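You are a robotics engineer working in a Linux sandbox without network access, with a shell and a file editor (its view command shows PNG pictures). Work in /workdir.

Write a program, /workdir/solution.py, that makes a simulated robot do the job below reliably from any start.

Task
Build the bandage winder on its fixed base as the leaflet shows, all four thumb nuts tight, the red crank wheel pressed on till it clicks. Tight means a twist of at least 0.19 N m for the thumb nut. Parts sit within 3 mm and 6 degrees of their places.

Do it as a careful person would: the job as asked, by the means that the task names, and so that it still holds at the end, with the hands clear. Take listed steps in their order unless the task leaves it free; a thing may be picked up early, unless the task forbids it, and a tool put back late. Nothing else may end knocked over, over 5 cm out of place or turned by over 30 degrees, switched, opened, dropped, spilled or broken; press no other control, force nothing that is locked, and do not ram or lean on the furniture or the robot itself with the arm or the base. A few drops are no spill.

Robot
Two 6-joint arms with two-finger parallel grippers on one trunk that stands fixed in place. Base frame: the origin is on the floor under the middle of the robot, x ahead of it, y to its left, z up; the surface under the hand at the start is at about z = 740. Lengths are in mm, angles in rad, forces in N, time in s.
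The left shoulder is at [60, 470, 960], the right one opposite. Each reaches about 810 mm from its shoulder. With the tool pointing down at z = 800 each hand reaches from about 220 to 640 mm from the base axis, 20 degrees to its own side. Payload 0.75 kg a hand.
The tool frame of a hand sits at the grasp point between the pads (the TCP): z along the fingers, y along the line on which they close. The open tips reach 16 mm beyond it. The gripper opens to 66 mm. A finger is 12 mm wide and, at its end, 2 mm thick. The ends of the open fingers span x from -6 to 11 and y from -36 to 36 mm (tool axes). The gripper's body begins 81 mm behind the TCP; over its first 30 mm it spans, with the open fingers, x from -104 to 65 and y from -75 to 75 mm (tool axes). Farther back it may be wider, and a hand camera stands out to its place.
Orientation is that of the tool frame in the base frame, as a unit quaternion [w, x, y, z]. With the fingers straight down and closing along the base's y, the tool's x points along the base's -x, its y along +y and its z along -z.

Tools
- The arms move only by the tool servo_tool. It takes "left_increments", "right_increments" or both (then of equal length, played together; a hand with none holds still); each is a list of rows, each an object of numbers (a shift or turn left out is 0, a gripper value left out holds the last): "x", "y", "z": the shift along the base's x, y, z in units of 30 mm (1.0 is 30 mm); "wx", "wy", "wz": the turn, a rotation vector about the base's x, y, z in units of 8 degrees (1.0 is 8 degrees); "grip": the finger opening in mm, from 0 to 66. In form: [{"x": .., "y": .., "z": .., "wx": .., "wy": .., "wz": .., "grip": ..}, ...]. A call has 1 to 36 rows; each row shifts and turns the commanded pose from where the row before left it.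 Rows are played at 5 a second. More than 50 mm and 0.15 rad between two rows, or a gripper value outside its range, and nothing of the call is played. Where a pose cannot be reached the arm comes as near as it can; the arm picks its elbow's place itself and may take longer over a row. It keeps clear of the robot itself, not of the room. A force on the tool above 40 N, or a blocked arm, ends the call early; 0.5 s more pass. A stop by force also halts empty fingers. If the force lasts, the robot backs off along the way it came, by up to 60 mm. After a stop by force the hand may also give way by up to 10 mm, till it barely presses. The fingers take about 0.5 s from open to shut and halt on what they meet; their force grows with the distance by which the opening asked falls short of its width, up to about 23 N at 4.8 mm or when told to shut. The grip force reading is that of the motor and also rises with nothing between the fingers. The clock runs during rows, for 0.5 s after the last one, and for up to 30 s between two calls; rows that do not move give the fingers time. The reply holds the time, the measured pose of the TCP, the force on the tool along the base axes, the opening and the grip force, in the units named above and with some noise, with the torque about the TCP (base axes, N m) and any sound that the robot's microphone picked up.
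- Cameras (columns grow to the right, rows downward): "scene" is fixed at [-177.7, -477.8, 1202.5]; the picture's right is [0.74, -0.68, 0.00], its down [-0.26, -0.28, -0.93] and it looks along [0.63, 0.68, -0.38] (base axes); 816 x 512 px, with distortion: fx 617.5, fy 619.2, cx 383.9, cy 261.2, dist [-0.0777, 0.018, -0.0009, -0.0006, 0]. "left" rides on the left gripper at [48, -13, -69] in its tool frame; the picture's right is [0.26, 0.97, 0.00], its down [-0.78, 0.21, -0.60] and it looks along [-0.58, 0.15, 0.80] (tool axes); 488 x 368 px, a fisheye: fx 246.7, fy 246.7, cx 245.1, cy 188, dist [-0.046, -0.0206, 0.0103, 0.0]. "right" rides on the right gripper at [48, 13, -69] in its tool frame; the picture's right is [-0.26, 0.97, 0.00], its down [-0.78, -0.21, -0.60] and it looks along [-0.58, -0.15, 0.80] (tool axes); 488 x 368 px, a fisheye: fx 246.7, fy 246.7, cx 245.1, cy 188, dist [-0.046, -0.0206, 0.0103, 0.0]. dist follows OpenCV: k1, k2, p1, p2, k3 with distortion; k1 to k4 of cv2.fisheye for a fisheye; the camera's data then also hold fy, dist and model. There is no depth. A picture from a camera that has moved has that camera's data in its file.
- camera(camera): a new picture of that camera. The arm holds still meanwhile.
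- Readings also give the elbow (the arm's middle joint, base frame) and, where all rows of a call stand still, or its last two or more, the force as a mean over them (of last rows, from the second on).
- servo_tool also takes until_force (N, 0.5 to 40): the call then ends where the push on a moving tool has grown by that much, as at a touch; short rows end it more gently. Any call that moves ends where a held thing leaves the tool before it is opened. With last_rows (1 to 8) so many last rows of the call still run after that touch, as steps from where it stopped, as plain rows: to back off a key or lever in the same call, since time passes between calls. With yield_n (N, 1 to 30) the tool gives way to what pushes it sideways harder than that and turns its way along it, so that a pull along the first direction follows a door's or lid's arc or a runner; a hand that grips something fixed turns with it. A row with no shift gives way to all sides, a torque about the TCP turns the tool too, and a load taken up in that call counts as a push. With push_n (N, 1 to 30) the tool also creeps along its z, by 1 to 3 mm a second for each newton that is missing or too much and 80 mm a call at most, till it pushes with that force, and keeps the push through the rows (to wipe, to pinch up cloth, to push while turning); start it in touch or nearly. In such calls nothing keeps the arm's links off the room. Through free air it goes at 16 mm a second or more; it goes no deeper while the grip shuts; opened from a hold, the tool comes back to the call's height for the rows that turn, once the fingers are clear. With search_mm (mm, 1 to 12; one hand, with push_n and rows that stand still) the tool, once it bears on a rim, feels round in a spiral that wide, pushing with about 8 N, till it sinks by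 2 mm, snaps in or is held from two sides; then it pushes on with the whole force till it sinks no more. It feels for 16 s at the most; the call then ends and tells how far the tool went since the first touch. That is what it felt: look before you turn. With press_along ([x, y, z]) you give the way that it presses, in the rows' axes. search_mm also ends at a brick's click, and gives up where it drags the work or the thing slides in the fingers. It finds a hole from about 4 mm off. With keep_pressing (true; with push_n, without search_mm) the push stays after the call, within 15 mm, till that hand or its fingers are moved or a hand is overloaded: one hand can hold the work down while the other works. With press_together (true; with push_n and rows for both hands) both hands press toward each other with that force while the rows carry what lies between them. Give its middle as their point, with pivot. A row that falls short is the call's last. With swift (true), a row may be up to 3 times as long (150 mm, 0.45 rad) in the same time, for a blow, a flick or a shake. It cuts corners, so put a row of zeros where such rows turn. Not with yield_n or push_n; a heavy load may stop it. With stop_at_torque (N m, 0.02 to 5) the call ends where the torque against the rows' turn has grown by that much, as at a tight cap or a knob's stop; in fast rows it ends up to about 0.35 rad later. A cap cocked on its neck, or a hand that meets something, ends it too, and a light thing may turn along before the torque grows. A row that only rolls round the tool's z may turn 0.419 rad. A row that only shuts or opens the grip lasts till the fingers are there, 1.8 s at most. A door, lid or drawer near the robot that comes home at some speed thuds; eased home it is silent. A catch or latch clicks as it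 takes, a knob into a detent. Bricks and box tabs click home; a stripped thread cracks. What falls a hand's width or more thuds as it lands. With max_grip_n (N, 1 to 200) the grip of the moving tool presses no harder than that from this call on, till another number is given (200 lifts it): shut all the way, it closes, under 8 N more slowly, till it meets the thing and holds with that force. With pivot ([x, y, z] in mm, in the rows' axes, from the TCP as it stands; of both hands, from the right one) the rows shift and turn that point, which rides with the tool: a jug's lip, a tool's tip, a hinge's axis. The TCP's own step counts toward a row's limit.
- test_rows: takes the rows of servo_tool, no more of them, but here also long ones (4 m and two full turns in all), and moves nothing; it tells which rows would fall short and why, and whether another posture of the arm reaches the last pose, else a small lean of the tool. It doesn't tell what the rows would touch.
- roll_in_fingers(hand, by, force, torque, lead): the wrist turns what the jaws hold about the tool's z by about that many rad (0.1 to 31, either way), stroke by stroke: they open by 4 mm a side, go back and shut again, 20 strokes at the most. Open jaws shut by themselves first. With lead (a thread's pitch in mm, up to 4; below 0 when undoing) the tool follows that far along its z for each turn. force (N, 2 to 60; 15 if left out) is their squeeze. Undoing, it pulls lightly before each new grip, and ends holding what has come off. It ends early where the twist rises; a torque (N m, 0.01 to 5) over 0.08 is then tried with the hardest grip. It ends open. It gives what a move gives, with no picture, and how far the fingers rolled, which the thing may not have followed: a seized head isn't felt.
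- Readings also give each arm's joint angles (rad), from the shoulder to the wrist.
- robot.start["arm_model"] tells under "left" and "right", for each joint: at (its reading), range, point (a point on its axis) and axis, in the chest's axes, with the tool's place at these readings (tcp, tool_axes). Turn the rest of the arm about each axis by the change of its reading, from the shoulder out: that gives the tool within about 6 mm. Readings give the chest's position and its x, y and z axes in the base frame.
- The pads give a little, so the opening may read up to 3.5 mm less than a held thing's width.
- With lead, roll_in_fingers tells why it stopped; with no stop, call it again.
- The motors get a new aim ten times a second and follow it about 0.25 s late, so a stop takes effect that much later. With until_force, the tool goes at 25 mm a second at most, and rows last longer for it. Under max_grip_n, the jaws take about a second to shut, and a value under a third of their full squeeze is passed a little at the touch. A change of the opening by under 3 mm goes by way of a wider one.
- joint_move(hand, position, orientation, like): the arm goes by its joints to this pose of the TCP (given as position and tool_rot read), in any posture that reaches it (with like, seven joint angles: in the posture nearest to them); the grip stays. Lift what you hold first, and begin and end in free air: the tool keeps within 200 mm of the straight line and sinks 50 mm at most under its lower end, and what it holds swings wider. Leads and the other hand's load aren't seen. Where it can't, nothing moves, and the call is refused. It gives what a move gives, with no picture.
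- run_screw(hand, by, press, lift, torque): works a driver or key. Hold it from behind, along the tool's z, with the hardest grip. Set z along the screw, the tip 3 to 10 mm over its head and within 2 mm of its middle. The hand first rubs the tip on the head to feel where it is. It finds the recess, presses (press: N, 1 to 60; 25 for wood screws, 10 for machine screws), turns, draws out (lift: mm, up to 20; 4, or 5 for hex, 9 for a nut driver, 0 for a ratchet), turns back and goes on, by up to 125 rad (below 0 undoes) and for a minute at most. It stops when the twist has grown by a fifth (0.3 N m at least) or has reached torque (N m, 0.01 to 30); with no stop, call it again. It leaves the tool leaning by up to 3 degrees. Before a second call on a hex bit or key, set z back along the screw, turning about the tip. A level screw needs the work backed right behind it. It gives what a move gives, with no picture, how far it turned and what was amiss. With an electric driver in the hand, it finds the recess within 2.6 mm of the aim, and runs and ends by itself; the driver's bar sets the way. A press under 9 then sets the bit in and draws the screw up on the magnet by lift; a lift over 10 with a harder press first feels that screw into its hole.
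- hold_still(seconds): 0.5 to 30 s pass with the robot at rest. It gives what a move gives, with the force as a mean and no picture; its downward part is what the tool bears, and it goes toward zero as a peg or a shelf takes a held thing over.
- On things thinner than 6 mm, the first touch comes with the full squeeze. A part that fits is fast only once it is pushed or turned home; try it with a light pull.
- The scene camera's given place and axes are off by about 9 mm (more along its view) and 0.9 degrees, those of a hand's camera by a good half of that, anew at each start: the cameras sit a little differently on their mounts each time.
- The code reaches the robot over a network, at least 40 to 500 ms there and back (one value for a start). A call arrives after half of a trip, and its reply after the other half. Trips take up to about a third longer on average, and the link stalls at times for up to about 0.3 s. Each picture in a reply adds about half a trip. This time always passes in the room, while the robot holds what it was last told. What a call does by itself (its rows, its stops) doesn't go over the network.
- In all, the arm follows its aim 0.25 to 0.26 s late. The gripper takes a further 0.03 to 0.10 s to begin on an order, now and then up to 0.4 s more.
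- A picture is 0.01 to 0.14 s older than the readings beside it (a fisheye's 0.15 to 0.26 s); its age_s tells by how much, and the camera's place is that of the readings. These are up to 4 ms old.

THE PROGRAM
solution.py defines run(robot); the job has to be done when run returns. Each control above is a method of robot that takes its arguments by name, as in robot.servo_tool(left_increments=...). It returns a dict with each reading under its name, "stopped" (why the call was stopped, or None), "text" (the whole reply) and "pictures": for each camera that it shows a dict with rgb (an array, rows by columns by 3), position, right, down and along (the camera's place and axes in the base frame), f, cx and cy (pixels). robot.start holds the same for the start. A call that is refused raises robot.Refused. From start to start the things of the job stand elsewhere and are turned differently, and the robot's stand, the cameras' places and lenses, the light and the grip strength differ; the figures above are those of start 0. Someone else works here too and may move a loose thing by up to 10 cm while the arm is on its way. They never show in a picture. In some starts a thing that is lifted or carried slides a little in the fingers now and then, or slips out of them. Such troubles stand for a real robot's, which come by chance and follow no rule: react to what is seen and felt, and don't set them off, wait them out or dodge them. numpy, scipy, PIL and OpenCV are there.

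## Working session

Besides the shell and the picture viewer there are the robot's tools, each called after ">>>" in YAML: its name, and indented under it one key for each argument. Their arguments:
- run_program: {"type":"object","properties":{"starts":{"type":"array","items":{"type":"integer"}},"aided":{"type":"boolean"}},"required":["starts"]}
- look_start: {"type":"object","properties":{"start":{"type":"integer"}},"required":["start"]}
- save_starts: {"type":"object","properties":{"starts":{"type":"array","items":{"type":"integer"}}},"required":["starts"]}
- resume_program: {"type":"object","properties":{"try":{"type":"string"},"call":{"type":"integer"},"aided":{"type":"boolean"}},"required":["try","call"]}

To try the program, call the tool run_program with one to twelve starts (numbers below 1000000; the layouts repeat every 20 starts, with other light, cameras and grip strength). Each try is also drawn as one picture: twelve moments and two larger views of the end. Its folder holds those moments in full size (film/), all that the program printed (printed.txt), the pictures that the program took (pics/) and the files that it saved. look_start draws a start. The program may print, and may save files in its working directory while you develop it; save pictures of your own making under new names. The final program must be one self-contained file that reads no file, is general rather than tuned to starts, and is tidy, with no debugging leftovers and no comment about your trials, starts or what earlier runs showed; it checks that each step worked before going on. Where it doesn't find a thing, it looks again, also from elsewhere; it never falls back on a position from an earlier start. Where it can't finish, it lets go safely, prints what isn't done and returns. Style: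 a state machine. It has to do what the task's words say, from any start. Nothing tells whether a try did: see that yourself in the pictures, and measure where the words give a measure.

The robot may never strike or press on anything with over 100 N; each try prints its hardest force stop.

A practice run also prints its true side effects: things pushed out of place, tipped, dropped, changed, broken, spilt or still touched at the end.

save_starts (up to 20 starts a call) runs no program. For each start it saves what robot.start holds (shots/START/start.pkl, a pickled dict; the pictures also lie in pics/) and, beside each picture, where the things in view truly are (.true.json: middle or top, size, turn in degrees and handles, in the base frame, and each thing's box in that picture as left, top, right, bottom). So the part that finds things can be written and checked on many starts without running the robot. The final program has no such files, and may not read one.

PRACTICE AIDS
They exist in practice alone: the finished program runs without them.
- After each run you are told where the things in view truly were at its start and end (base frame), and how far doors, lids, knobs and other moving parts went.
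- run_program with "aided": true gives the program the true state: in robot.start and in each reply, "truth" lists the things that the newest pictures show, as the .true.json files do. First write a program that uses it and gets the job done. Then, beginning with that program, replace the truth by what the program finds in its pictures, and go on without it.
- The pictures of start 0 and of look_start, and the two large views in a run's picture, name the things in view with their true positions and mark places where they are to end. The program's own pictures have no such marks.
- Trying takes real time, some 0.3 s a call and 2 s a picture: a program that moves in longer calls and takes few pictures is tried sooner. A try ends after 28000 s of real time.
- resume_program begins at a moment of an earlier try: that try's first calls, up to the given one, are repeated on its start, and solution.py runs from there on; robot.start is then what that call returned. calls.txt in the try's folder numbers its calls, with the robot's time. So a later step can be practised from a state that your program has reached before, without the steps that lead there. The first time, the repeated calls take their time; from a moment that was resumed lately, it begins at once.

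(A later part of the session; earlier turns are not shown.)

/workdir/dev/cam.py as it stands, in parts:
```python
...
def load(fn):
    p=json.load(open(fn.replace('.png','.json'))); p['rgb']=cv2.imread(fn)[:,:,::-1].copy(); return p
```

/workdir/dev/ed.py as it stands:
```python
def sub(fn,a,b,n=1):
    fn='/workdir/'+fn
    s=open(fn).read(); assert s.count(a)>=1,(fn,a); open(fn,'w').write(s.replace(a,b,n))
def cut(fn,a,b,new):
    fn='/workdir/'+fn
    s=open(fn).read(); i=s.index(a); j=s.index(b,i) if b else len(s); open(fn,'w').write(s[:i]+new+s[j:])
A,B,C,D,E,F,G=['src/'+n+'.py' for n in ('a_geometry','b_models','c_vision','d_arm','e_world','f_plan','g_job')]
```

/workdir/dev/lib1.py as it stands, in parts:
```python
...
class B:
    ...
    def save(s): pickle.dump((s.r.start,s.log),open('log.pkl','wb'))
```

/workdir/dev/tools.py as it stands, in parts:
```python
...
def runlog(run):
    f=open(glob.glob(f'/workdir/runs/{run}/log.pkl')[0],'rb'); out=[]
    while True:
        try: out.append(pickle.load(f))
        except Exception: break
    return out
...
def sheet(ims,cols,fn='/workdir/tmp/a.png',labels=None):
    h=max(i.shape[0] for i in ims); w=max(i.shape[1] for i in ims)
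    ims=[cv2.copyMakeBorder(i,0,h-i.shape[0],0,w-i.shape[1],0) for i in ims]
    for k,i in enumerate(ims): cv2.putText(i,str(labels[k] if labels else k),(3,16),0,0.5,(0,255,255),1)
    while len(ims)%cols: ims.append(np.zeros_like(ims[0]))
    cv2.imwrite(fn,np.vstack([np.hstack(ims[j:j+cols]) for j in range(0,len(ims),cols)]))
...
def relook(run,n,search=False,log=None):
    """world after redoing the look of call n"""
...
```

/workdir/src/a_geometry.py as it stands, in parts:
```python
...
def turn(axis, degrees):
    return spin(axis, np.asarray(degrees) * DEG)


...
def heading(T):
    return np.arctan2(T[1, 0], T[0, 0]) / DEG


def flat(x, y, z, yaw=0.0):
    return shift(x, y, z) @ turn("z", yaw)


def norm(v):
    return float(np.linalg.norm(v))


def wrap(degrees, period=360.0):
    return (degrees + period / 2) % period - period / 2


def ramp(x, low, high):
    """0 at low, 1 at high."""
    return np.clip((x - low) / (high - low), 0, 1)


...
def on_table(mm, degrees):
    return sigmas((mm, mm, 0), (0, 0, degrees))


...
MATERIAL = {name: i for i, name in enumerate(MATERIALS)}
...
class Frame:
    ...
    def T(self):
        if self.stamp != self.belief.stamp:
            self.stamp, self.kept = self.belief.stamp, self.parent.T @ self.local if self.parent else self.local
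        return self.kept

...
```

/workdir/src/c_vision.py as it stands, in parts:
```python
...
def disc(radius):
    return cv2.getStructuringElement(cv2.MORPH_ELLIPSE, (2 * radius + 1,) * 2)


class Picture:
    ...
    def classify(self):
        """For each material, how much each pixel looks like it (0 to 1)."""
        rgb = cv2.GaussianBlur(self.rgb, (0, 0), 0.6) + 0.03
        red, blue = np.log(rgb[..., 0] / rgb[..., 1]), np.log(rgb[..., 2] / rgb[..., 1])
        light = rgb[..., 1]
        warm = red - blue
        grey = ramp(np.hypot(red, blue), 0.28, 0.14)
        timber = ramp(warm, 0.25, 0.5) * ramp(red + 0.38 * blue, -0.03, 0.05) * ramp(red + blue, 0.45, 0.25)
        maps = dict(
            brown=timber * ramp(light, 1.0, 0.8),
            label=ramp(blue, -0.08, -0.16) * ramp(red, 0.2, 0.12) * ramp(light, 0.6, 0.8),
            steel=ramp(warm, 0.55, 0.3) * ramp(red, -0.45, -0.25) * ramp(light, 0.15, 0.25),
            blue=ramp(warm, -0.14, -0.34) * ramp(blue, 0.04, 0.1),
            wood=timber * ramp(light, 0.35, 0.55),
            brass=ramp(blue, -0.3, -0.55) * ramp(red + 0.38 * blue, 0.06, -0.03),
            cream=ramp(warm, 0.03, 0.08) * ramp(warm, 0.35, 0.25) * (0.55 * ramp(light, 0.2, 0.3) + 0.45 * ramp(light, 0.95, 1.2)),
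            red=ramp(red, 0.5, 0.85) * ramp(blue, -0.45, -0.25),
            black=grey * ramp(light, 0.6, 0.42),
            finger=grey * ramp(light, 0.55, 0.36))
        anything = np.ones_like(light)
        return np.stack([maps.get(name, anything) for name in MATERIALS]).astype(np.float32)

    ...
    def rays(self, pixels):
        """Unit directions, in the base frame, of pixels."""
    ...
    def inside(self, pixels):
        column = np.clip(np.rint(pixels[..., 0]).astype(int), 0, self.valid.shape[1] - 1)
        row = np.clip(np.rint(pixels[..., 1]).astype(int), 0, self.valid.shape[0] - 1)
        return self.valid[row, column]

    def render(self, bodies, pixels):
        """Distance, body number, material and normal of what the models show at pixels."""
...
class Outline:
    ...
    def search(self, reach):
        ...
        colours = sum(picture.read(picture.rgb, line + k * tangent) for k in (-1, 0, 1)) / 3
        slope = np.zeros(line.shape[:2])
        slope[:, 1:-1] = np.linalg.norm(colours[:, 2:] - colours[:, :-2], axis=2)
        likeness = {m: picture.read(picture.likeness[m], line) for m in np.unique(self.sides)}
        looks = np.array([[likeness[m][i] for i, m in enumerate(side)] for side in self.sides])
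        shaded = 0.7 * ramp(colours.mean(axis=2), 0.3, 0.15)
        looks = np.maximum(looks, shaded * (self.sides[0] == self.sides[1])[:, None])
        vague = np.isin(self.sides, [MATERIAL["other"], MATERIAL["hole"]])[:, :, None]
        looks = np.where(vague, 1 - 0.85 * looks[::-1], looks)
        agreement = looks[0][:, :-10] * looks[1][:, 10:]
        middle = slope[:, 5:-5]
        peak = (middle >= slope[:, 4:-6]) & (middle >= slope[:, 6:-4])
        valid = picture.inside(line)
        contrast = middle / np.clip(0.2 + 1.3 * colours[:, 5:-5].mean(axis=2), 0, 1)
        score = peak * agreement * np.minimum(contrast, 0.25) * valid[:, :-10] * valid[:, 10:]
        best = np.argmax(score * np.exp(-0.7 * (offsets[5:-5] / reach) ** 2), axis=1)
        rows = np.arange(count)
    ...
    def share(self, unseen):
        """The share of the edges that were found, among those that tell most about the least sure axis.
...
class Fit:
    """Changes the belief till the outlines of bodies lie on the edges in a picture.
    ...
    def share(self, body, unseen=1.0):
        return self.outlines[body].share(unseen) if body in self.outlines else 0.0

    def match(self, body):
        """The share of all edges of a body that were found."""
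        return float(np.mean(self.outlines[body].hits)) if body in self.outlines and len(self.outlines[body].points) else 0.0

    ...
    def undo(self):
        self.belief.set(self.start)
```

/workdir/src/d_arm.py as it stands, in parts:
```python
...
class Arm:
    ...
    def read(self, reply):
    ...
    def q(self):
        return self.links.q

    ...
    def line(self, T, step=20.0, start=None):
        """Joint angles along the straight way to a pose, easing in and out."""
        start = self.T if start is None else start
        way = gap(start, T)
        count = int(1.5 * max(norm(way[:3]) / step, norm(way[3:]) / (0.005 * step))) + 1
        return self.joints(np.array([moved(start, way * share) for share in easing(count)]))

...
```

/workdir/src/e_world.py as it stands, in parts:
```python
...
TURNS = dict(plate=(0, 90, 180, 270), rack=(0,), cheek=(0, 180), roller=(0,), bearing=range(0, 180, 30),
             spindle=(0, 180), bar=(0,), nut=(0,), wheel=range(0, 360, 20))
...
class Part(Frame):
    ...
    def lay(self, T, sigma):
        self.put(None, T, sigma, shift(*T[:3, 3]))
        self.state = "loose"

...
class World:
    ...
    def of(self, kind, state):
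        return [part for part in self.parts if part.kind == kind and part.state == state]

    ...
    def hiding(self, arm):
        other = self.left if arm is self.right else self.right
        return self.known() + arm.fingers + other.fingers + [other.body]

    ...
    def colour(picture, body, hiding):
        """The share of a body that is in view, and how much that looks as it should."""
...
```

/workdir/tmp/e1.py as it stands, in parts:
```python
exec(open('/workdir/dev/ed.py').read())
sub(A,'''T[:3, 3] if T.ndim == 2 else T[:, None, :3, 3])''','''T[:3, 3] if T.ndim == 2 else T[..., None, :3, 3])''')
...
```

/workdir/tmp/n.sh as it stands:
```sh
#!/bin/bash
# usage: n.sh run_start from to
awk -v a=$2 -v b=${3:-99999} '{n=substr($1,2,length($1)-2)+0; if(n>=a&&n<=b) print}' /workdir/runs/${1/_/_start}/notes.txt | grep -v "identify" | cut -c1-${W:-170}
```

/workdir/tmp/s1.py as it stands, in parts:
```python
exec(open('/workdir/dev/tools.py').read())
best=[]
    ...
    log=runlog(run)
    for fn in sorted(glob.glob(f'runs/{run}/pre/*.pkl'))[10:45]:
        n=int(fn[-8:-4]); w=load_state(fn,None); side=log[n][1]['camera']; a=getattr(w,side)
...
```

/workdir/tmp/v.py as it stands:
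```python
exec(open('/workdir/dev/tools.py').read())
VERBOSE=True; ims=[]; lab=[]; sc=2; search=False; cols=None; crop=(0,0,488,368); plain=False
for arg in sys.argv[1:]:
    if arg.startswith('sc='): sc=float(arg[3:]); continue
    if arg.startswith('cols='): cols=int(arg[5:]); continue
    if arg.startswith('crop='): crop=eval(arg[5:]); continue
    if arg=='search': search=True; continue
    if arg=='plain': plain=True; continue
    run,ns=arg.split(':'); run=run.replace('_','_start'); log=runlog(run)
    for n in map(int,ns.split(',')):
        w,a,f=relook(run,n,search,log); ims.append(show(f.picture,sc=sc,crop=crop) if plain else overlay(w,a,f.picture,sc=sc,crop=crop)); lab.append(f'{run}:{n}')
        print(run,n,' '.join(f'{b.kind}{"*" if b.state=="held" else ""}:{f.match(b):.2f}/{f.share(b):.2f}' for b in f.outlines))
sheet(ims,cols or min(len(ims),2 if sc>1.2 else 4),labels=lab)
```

```bash
cd /workdir && export OMP_NUM_THREADS=1; python tmp/v.py sc=1.3 cols=3 016_15:97,289 016_1:105 016_12:73 016_14:157 016_8:531 | grep -v "^load\|anchor" | cut -c1-220; W=150 tmp/n.sh 016_15 283 312 | grep -v "load\|anchor" | head -30; grep "identify spindle" runs/016_start15/notes.txt | cut -c1-120;  W=150 tmp/n.sh 016_1 100 112 | head -20; grep "identify bearing" runs/016_start1/notes.txt | cut -c1-120
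```

```text
016_start15 97 plate:0.51/0.48 rack:0.32/0.23 cheek:0.90/0.88 bearing:0.59/0.32 bearing:0.70/0.60
016_start15 289 rack:0.68/0.49 roller:0.90/0.90 roller:0.75/0.69 wheel:0.67/0.54
016_start1 105 plate:0.53/0.42 roller:0.91/0.89 roller:0.92/0.76 spindle:0.79/0.79
016_start12 73 plate:0.74/0.69 cheek:0.66/0.64 cheek:0.83/0.79 bearing:0.63/0.63 bar:0.63/0.58
016_start14 157 plate:0.69/0.74 cheek:1.00/1.00 bar:0.63/0.58
016_start8 531 plate:0.73/0.73 cheek:0.88/0.93 bar:0.65/0.72 wheel*:0.64/0.64
[283]   home [-0.04  0.75  0.43 -0.04  0.54  0.35] [-0.6 -0.3  7.6]
[284]   look 0.64 0.86 22.4 [0.21 0.83 0.66 0.21 0.61 0.43]
[284] STATE release right bearing 817 246
[286] STATE check right bearing 824 246
[287]   mounted 0.64 0.86 [-0.23  0.49  0.63 -0.23  0.3   0.44]
[287] STATE choose spindle 824 248
[287] route spindle 0.61 left True False [461.12 366.53 771.19] [-0.04 -0.17 -0.98]
[287] STATE pick spindle 824 249
[289]   seen loose [  80.09  -10.01    0.     -0.     -0.   -179.87]
[289] TROUBLE the spindle is not where it was
[289] STATE recover spindle 833 251
[292] STATE choose spindle 838 252
[292] route spindle 0.63 left True False [541.06 355.47 771.19] [ 0.04  0.17 -0.98]
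[292] STATE pick spindle 838 253
[295]   seen loose [  0.14   0.3    0.     0.     0.   179.83]
[295] TROUBLE the spindle is not where it was
[295] STATE recover spindle 850 255
[298] STATE choose spindle 856 257
[298] route spindle 0.64 left True False [541.4  356.69 771.19] [-0.04 -0.17 -0.98]
[298] STATE pick spindle 856 258
[301]   seen loose [ 1.05 -0.05  0.    0.    0.   -0.44]
[303]   near 0.0 [ 1.86  1.03  0.1  -0.22 -0.57  0.06]
[303] TROUBLE the spindle is not where it was
[303] STATE recover spindle 872 261
[306] STATE choose spindle 878 262
[306] route spindle 0.62 left True False [542.49 356.65 771.19] [-0.04 -0.17 -0.98]
[306] STATE pick spindle 878 263
[308]   seen loose [ 0.96 -0.75  0.    0.    0.    0.58]
[310]   near 0.35 [ 0.31  1.77 -1.45  0.25  0.08  0.09]
[312]   at [-0.66  0.97 -0.68 -0.04 -0.09 -0.23]
[3] identify spindle [0.01, 0.06, 0.37, 0.6] [456. 376.] 0.97 0.97
[289] identify spindle [0.12, 0.13] [461. 366.] 1.0 0.98
[289] identify spindle [0.0, 0.0, 0.59, 0.0, 0.0, 0.53] [542. 356.] 0.69 0.99
[295] identify spindle [0.32, 0.39] [541. 356.] 1.0 1.0
[301] identify spindle [0.25, 0.26] [542. 356.] 0.94 1.0
[308] identify spindle [0.4, 0.22] [543. 356.] 0.94 0.99
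[100]   mounted 0.87 0.82 [ 0.31 -0.26  0.97  0.31 -0.49  0.81]
[100] STATE choose left bearing 254 68
[100] route left bearing 0.48 left True False [384.52 297.73 760.  ] [ 0.  0. -1.]
[100] STATE pick left bearing 254 69
[103]   seen loose [ 0.08  0.16  0.    0.    0.   -0.31]
[105]   near 0.0 [ 0.04  0.43 -0.27  0.04 -0.17  0.28]
[105] TROUBLE the bearing is not where it was
[105] STATE recover left bearing 273 73
[108] STATE choose left bearing 277 74
[108] route left bearing 4.05 left True False [729.17 339.66 756.01] [ 0.57  0.07 -0.82]
[108] STATE pick left bearing 277 74
[111]   seen loose [-0.61  0.07  0.    0.    0.   -0.52]
[3] identify bearing [0.41, 0.49, 0.23, 0.22, 0.4, 0.19] [384. 296.] 1.0 0.57
[7] identify bearing [0.37, 0.4, 0.21, 0.17, 0.22, 0.19] [740. 346.] 1.0 0.55
[103] identify bearing [0.57, 0.13, 0.11, 0.06, 0.07, 0.17] [382. 295.] 1.0 0.67
[111] identify bearing [0.25, 0.35, 0.12, 0.06, 0.08, 0.12] [737. 341.] 1.0 0.6
[132] identify bearing [0.28, 0.61, 0.58, 0.27, 0.17, 0.17] [451. 285.] 1.0 0.72
[134] identify bearing [0.27, 0.87, 0.14, 0.08, 0.07, 0.11] [451. 285.] 1.0 0.61
```

View /workdir/tmp/a.png

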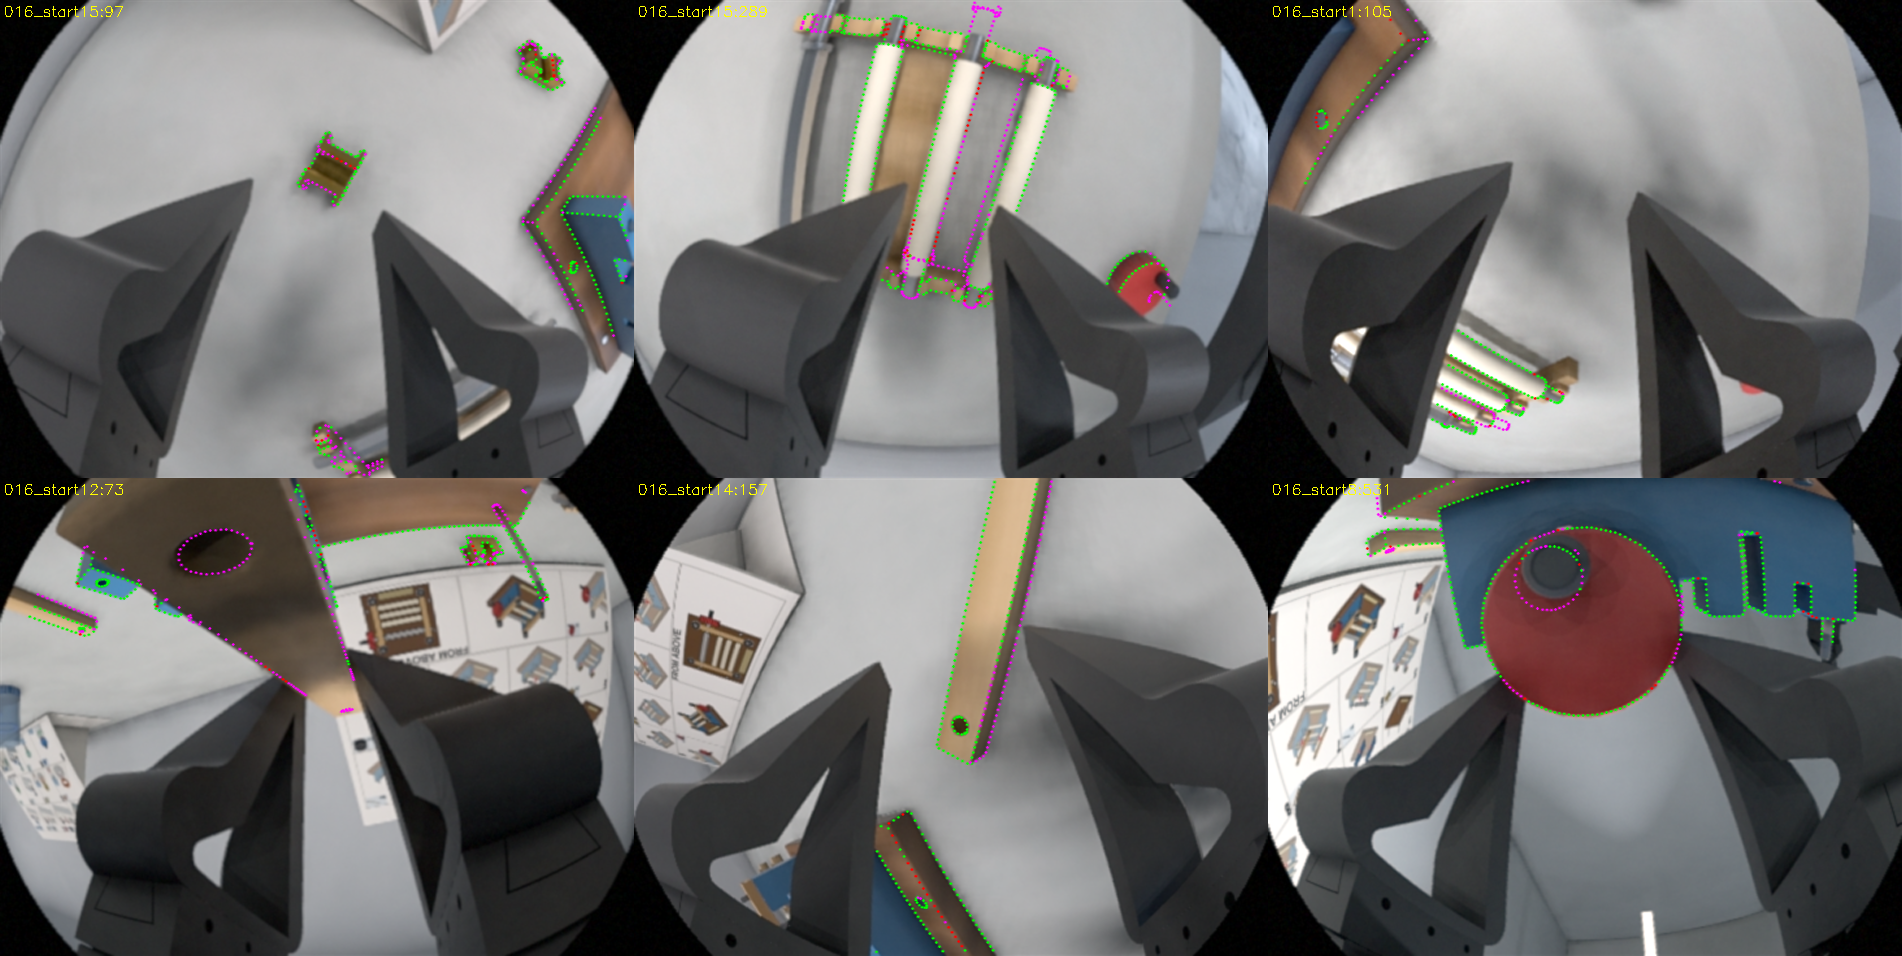

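```bash
cd /workdir && export OMP_NUM_THREADS=1; cat > tmp/c1.py <<'EOF'
# collect (red,blue,light) per material from well fitted bodies
exec(open('/workdir/dev/tools.py').read())
import random; random.seed(1)
data=[]
runs=sys.argv[2:]
for run in runs:
    log=runlog(run); fns=sorted(glob.glob(f'runs/{run}/pre/*.pkl'))
    for k,fn in enumerate(fns[:-1]):
        if k%2: continue
        n=int(fn[-8:-4])
        if n>=len(log) or log[n][0]!='camera': continue
        try: w,a,f=relook(run,n,False,log)
        except Exception as e: print('err',run,n,repr(e)); continue
        p=f.picture; hiding=w.hiding(a)
        rgb=cv2.GaussianBlur(p.rgb,(0,0),.6)+.03
        rr,cc=np.mgrid[2:366:4,2:486:4]; px=np.c_[cc.ravel(),rr.ravel()].astype(float)
        depth,owner,mat,nrm=p.render(hiding,px); key=(owner*20+mat).reshape(rr.shape).astype(np.float32)
        inner=(cv2.erode(key,disc(1))==cv2.dilate(key,disc(1))).ravel()&p.inside(px)
        cosv=np.abs(np.sum(nrm*p.rays(px),axis=1))
        for i,b in enumerate(hiding):
            if b in w.parts and (f.match(b)>.45 or b.state=='held'):
                idx=np.flatnonzero(inner&(owner==i)); idx=np.random.permutation(idx)[:25]
                for j in idx: data.append((mat[j],*rgb[int(px[j,1]),int(px[j,0])],cosv[j],b.state=='held'))
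        idx=np.random.permutation(np.flatnonzero(inner&(owner<0)&(p.rays(px)[:,2]<-.75)))[:25]
        for j in idx: data.append((0,*rgb[int(px[j,1]),int(px[j,0])],1,0))
        idx=np.random.permutation(np.flatnonzero(inner&(mat==MATERIAL['finger'])))[:10]
        for j in idx: data.append((10,*rgb[int(px[j,1]),int(px[j,0])],1,0))
np.save(sys.argv[1],np.array(data))
EOF
(python tmp/c1.py tmp/ca.npy 016_start15 016_start12 016_start4 016_start19 016_start18 > tmp/ca.txt 2>&1 &); timeout 560 python tmp/c1.py tmp/cb.npy 016_start1 016_start8 016_start14 016_start11 016_start0 | tail -3; sleep 5; cat tmp/ca.txt | tail -3; ls -la tmp/c?.npy
```

```text
-rw-r--r-- 1 agent agent 1574960 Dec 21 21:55 tmp/cb.npy
```

```bash
cd /workdir && export OMP_NUM_THREADS=1; sleep 20; ls tmp/c?.npy; cat > tmp/c2.py <<'EOF'
exec(open('/workdir/dev/tools.py').read())
d=np.vstack([np.load(f) for f in glob.glob('tmp/c?.npy')]); ims=[]
red,blue,light=np.log(d[:,1]/d[:,2]),np.log(d[:,3]/d[:,2]),d[:,2]
for m in ('other','brown','wood','brass','steel','cream','black','blue'):
    s=(d[:,0]==MATERIAL[m])
    a=np.full((300,300,3),255,np.uint8); b=a.copy()
    for v in (-1,-.5,0,.5): cv2.line(a,(0,int(100-v*150)),(299,int(100-v*150)),(200,200,200)); cv2.line(a,(int(100+v*300),0),(int(100+v*300),299),(200,200,200)); cv2.line(b,(0,int(100-v*150)),(299,int(100-v*150)),(200,200,200))
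    for v in (.25,.5,1,1.5): cv2.line(b,(int(v*160),0),(int(v*160),299),(200,200,200))
    for r,bl,l,h in zip(red[s],blue[s],light[s],d[s,5]):
        c=(0,0,200) if l<.3 else (0,130,0) if l<.6 else (200,0,0)
        cv2.circle(a,(int(100+r*300),int(100-bl*150)),0,c); cv2.circle(b,(int(l*160),int(100-bl*150)),0,c)
    cv2.putText(a,m,(150,20),0,.6,(0,0,0)); ims+=[a,b]
sheet(ims,4)
EOF
python tmp/c2.py
```

```text
tmp/cb.npy
```

View /workdir/tmp/a.png

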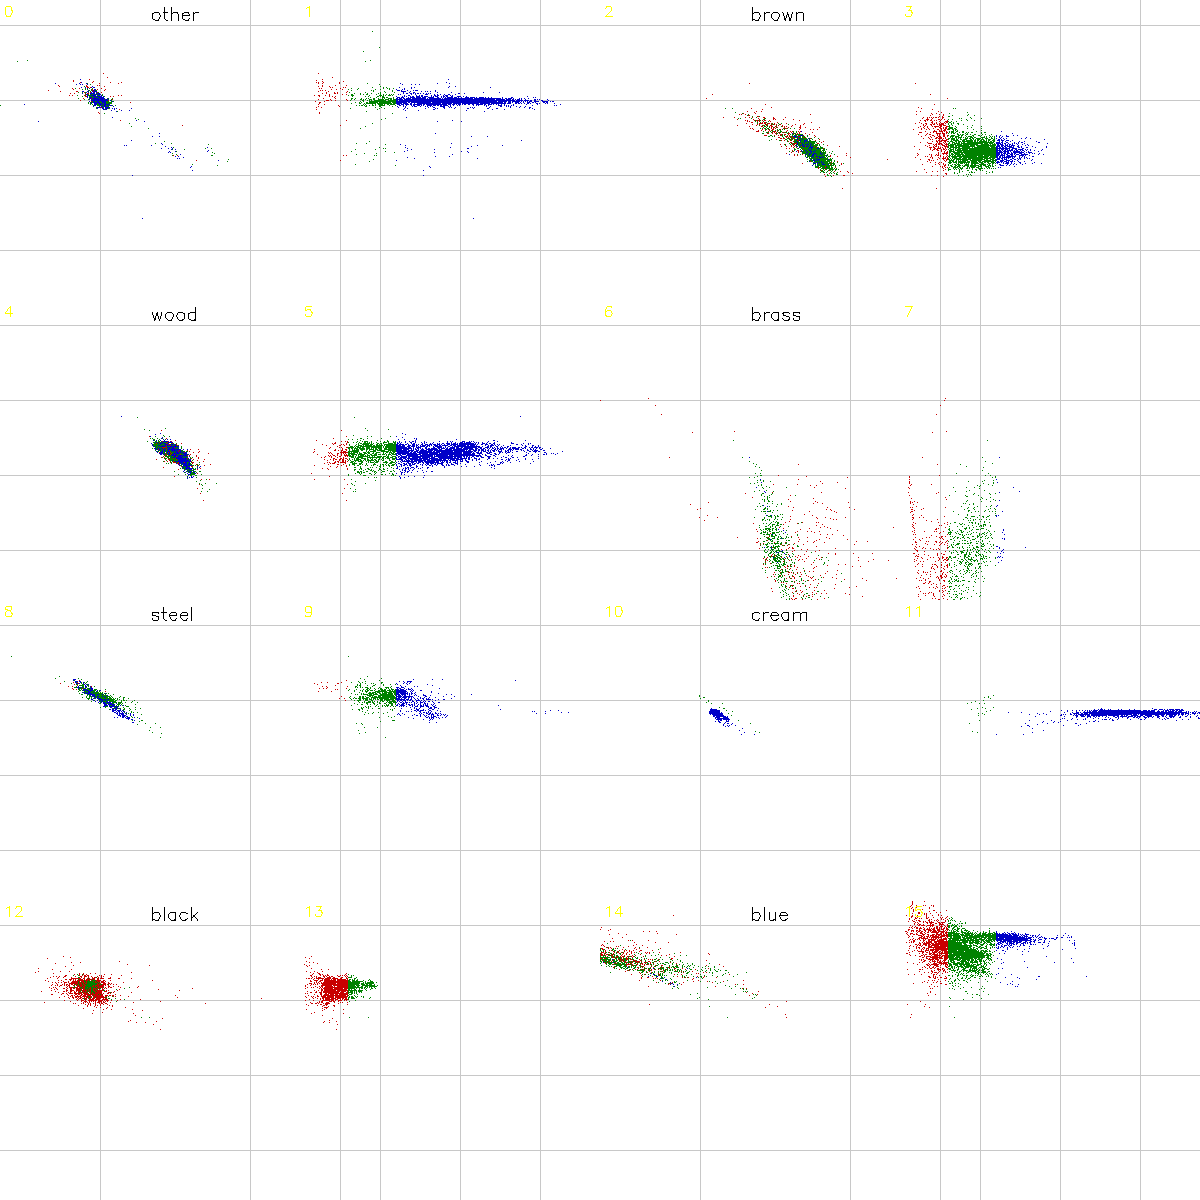

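```bash
cd /workdir && export OMP_NUM_THREADS=1; cat > tmp/e2.py <<'EOF'
exec(open('/workdir/dev/ed.py').read())
sub(C,'''steel=ramp(warm, 0.55, 0.3) * ramp(red, -0.45, -0.25) * ramp(light, 0.15, 0.25),''','''steel=ramp(warm, 0.55, 0.3) * ramp(red, -0.45, -0.25) * ramp(light, 0.1, 0.2) * ramp(light, 1.05, 0.65),''')
sub(C,'''wood=timber * ramp(light, 0.35, 0.55),''','''wood=timber * (0.55 * ramp(light, 0.05, 0.1) + 0.45 * ramp(light, 0.35, 0.55)),''')
sub(C,'''brass=ramp(blue, -0.3, -0.55) * ramp(red + 0.38 * blue, 0.06, -0.03),''','''brass=np.maximum(ramp(blue, -0.3, -0.55) * ramp(red + 0.38 * blue, 0.06, -0.03), ramp(blue, -0.48, -0.6) * ramp(red, 0.8, 0.6)),''')
sub(C,'''        looks = np.where(vague, 1 - 0.85 * looks[::-1], looks)''','''        telling = np.where(self.sides[::-1] == MATERIAL["steel"], 0.65, 0.85)[:, :, None]
        looks = np.where(vague, 1 - telling * looks[::-1], looks)''')
EOF
python tmp/e2.py; cat > tmp/i1.py <<'EOF'
# per-turn scores of loose parts against truth
exec(open('/workdir/dev/tools.py').read())
out=[]
for run in sys.argv[2:]:
    log=runlog(run); fns=sorted(glob.glob(f'runs/{run}/pre/*.pkl'))
    for k,fn in enumerate(fns):
        n=int(fn[-8:-4])
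        if n>=len(log) or log[n][0]!='camera': continue
        if n>40 and k%3: continue
        tr=[x for x in map(truth_pose,log[n][2].get('truth',[])) if x and x[0] in('spindle','bearing','cheek') and x[1][2,3]<763]
        if not tr: continue
        w,a,f=relook(run,n,n<40,log); p=f.picture
        for kind,Tt in tr:
            c=[q for q in w.of(kind,'loose') if norm(q.T[:2,3]-Tt[:2,3])<25]
            if not c: continue
            part=c[0]; T0=flat(*part.T[:3,3],heading(Tt)+wrap(heading(part.T)-heading(Tt),180 if kind!='bearing' else 1e-6)); part.state='unseen'; hiding=w.hiding(a); res=[]
            for yaw in TURNS[kind]:
                part.lay(T0@turn('z',yaw+(np.random.uniform(-12,12) if kind=='bearing' else 0)),on_table(3,6)); fit=Fit(p,[part],hiding,10); sh,col=w.colour(p,part,hiding); o=fit.outlines.get(part)
                res.append((abs(wrap(heading(part.T)-heading(Tt),180 if kind=='bearing' else 360)),fit.share(part,0),fit.match(part),len(o.points) if o else 0,sh,col)); fit.undo()
            part.lay(T0,on_table(3,3)); out.append((run,n,kind,norm(T0[:3,3]-p.T[:3,3]),np.array(res)))
pickle.dump(out,open(sys.argv[1],'wb'))
EOF
(timeout 570 python tmp/i1.py tmp/ia.pkl 016_start15 016_start12 016_start4 016_start19 014_start3 014_start11 > tmp/ca.txt 2>&1 &); time timeout 570 python tmp/i1.py tmp/ib.pkl 016_start1 016_start8 016_start14 016_start0 014_start19 016_start18| tail -3; cat tmp/ca.txt; ls tmp/i?.pkl
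```

```text
real	9m30.026s
user	9m15.847s
sys	0m1.009s
ls: cannot access 'tmp/i?.pkl': No such file or directory
```

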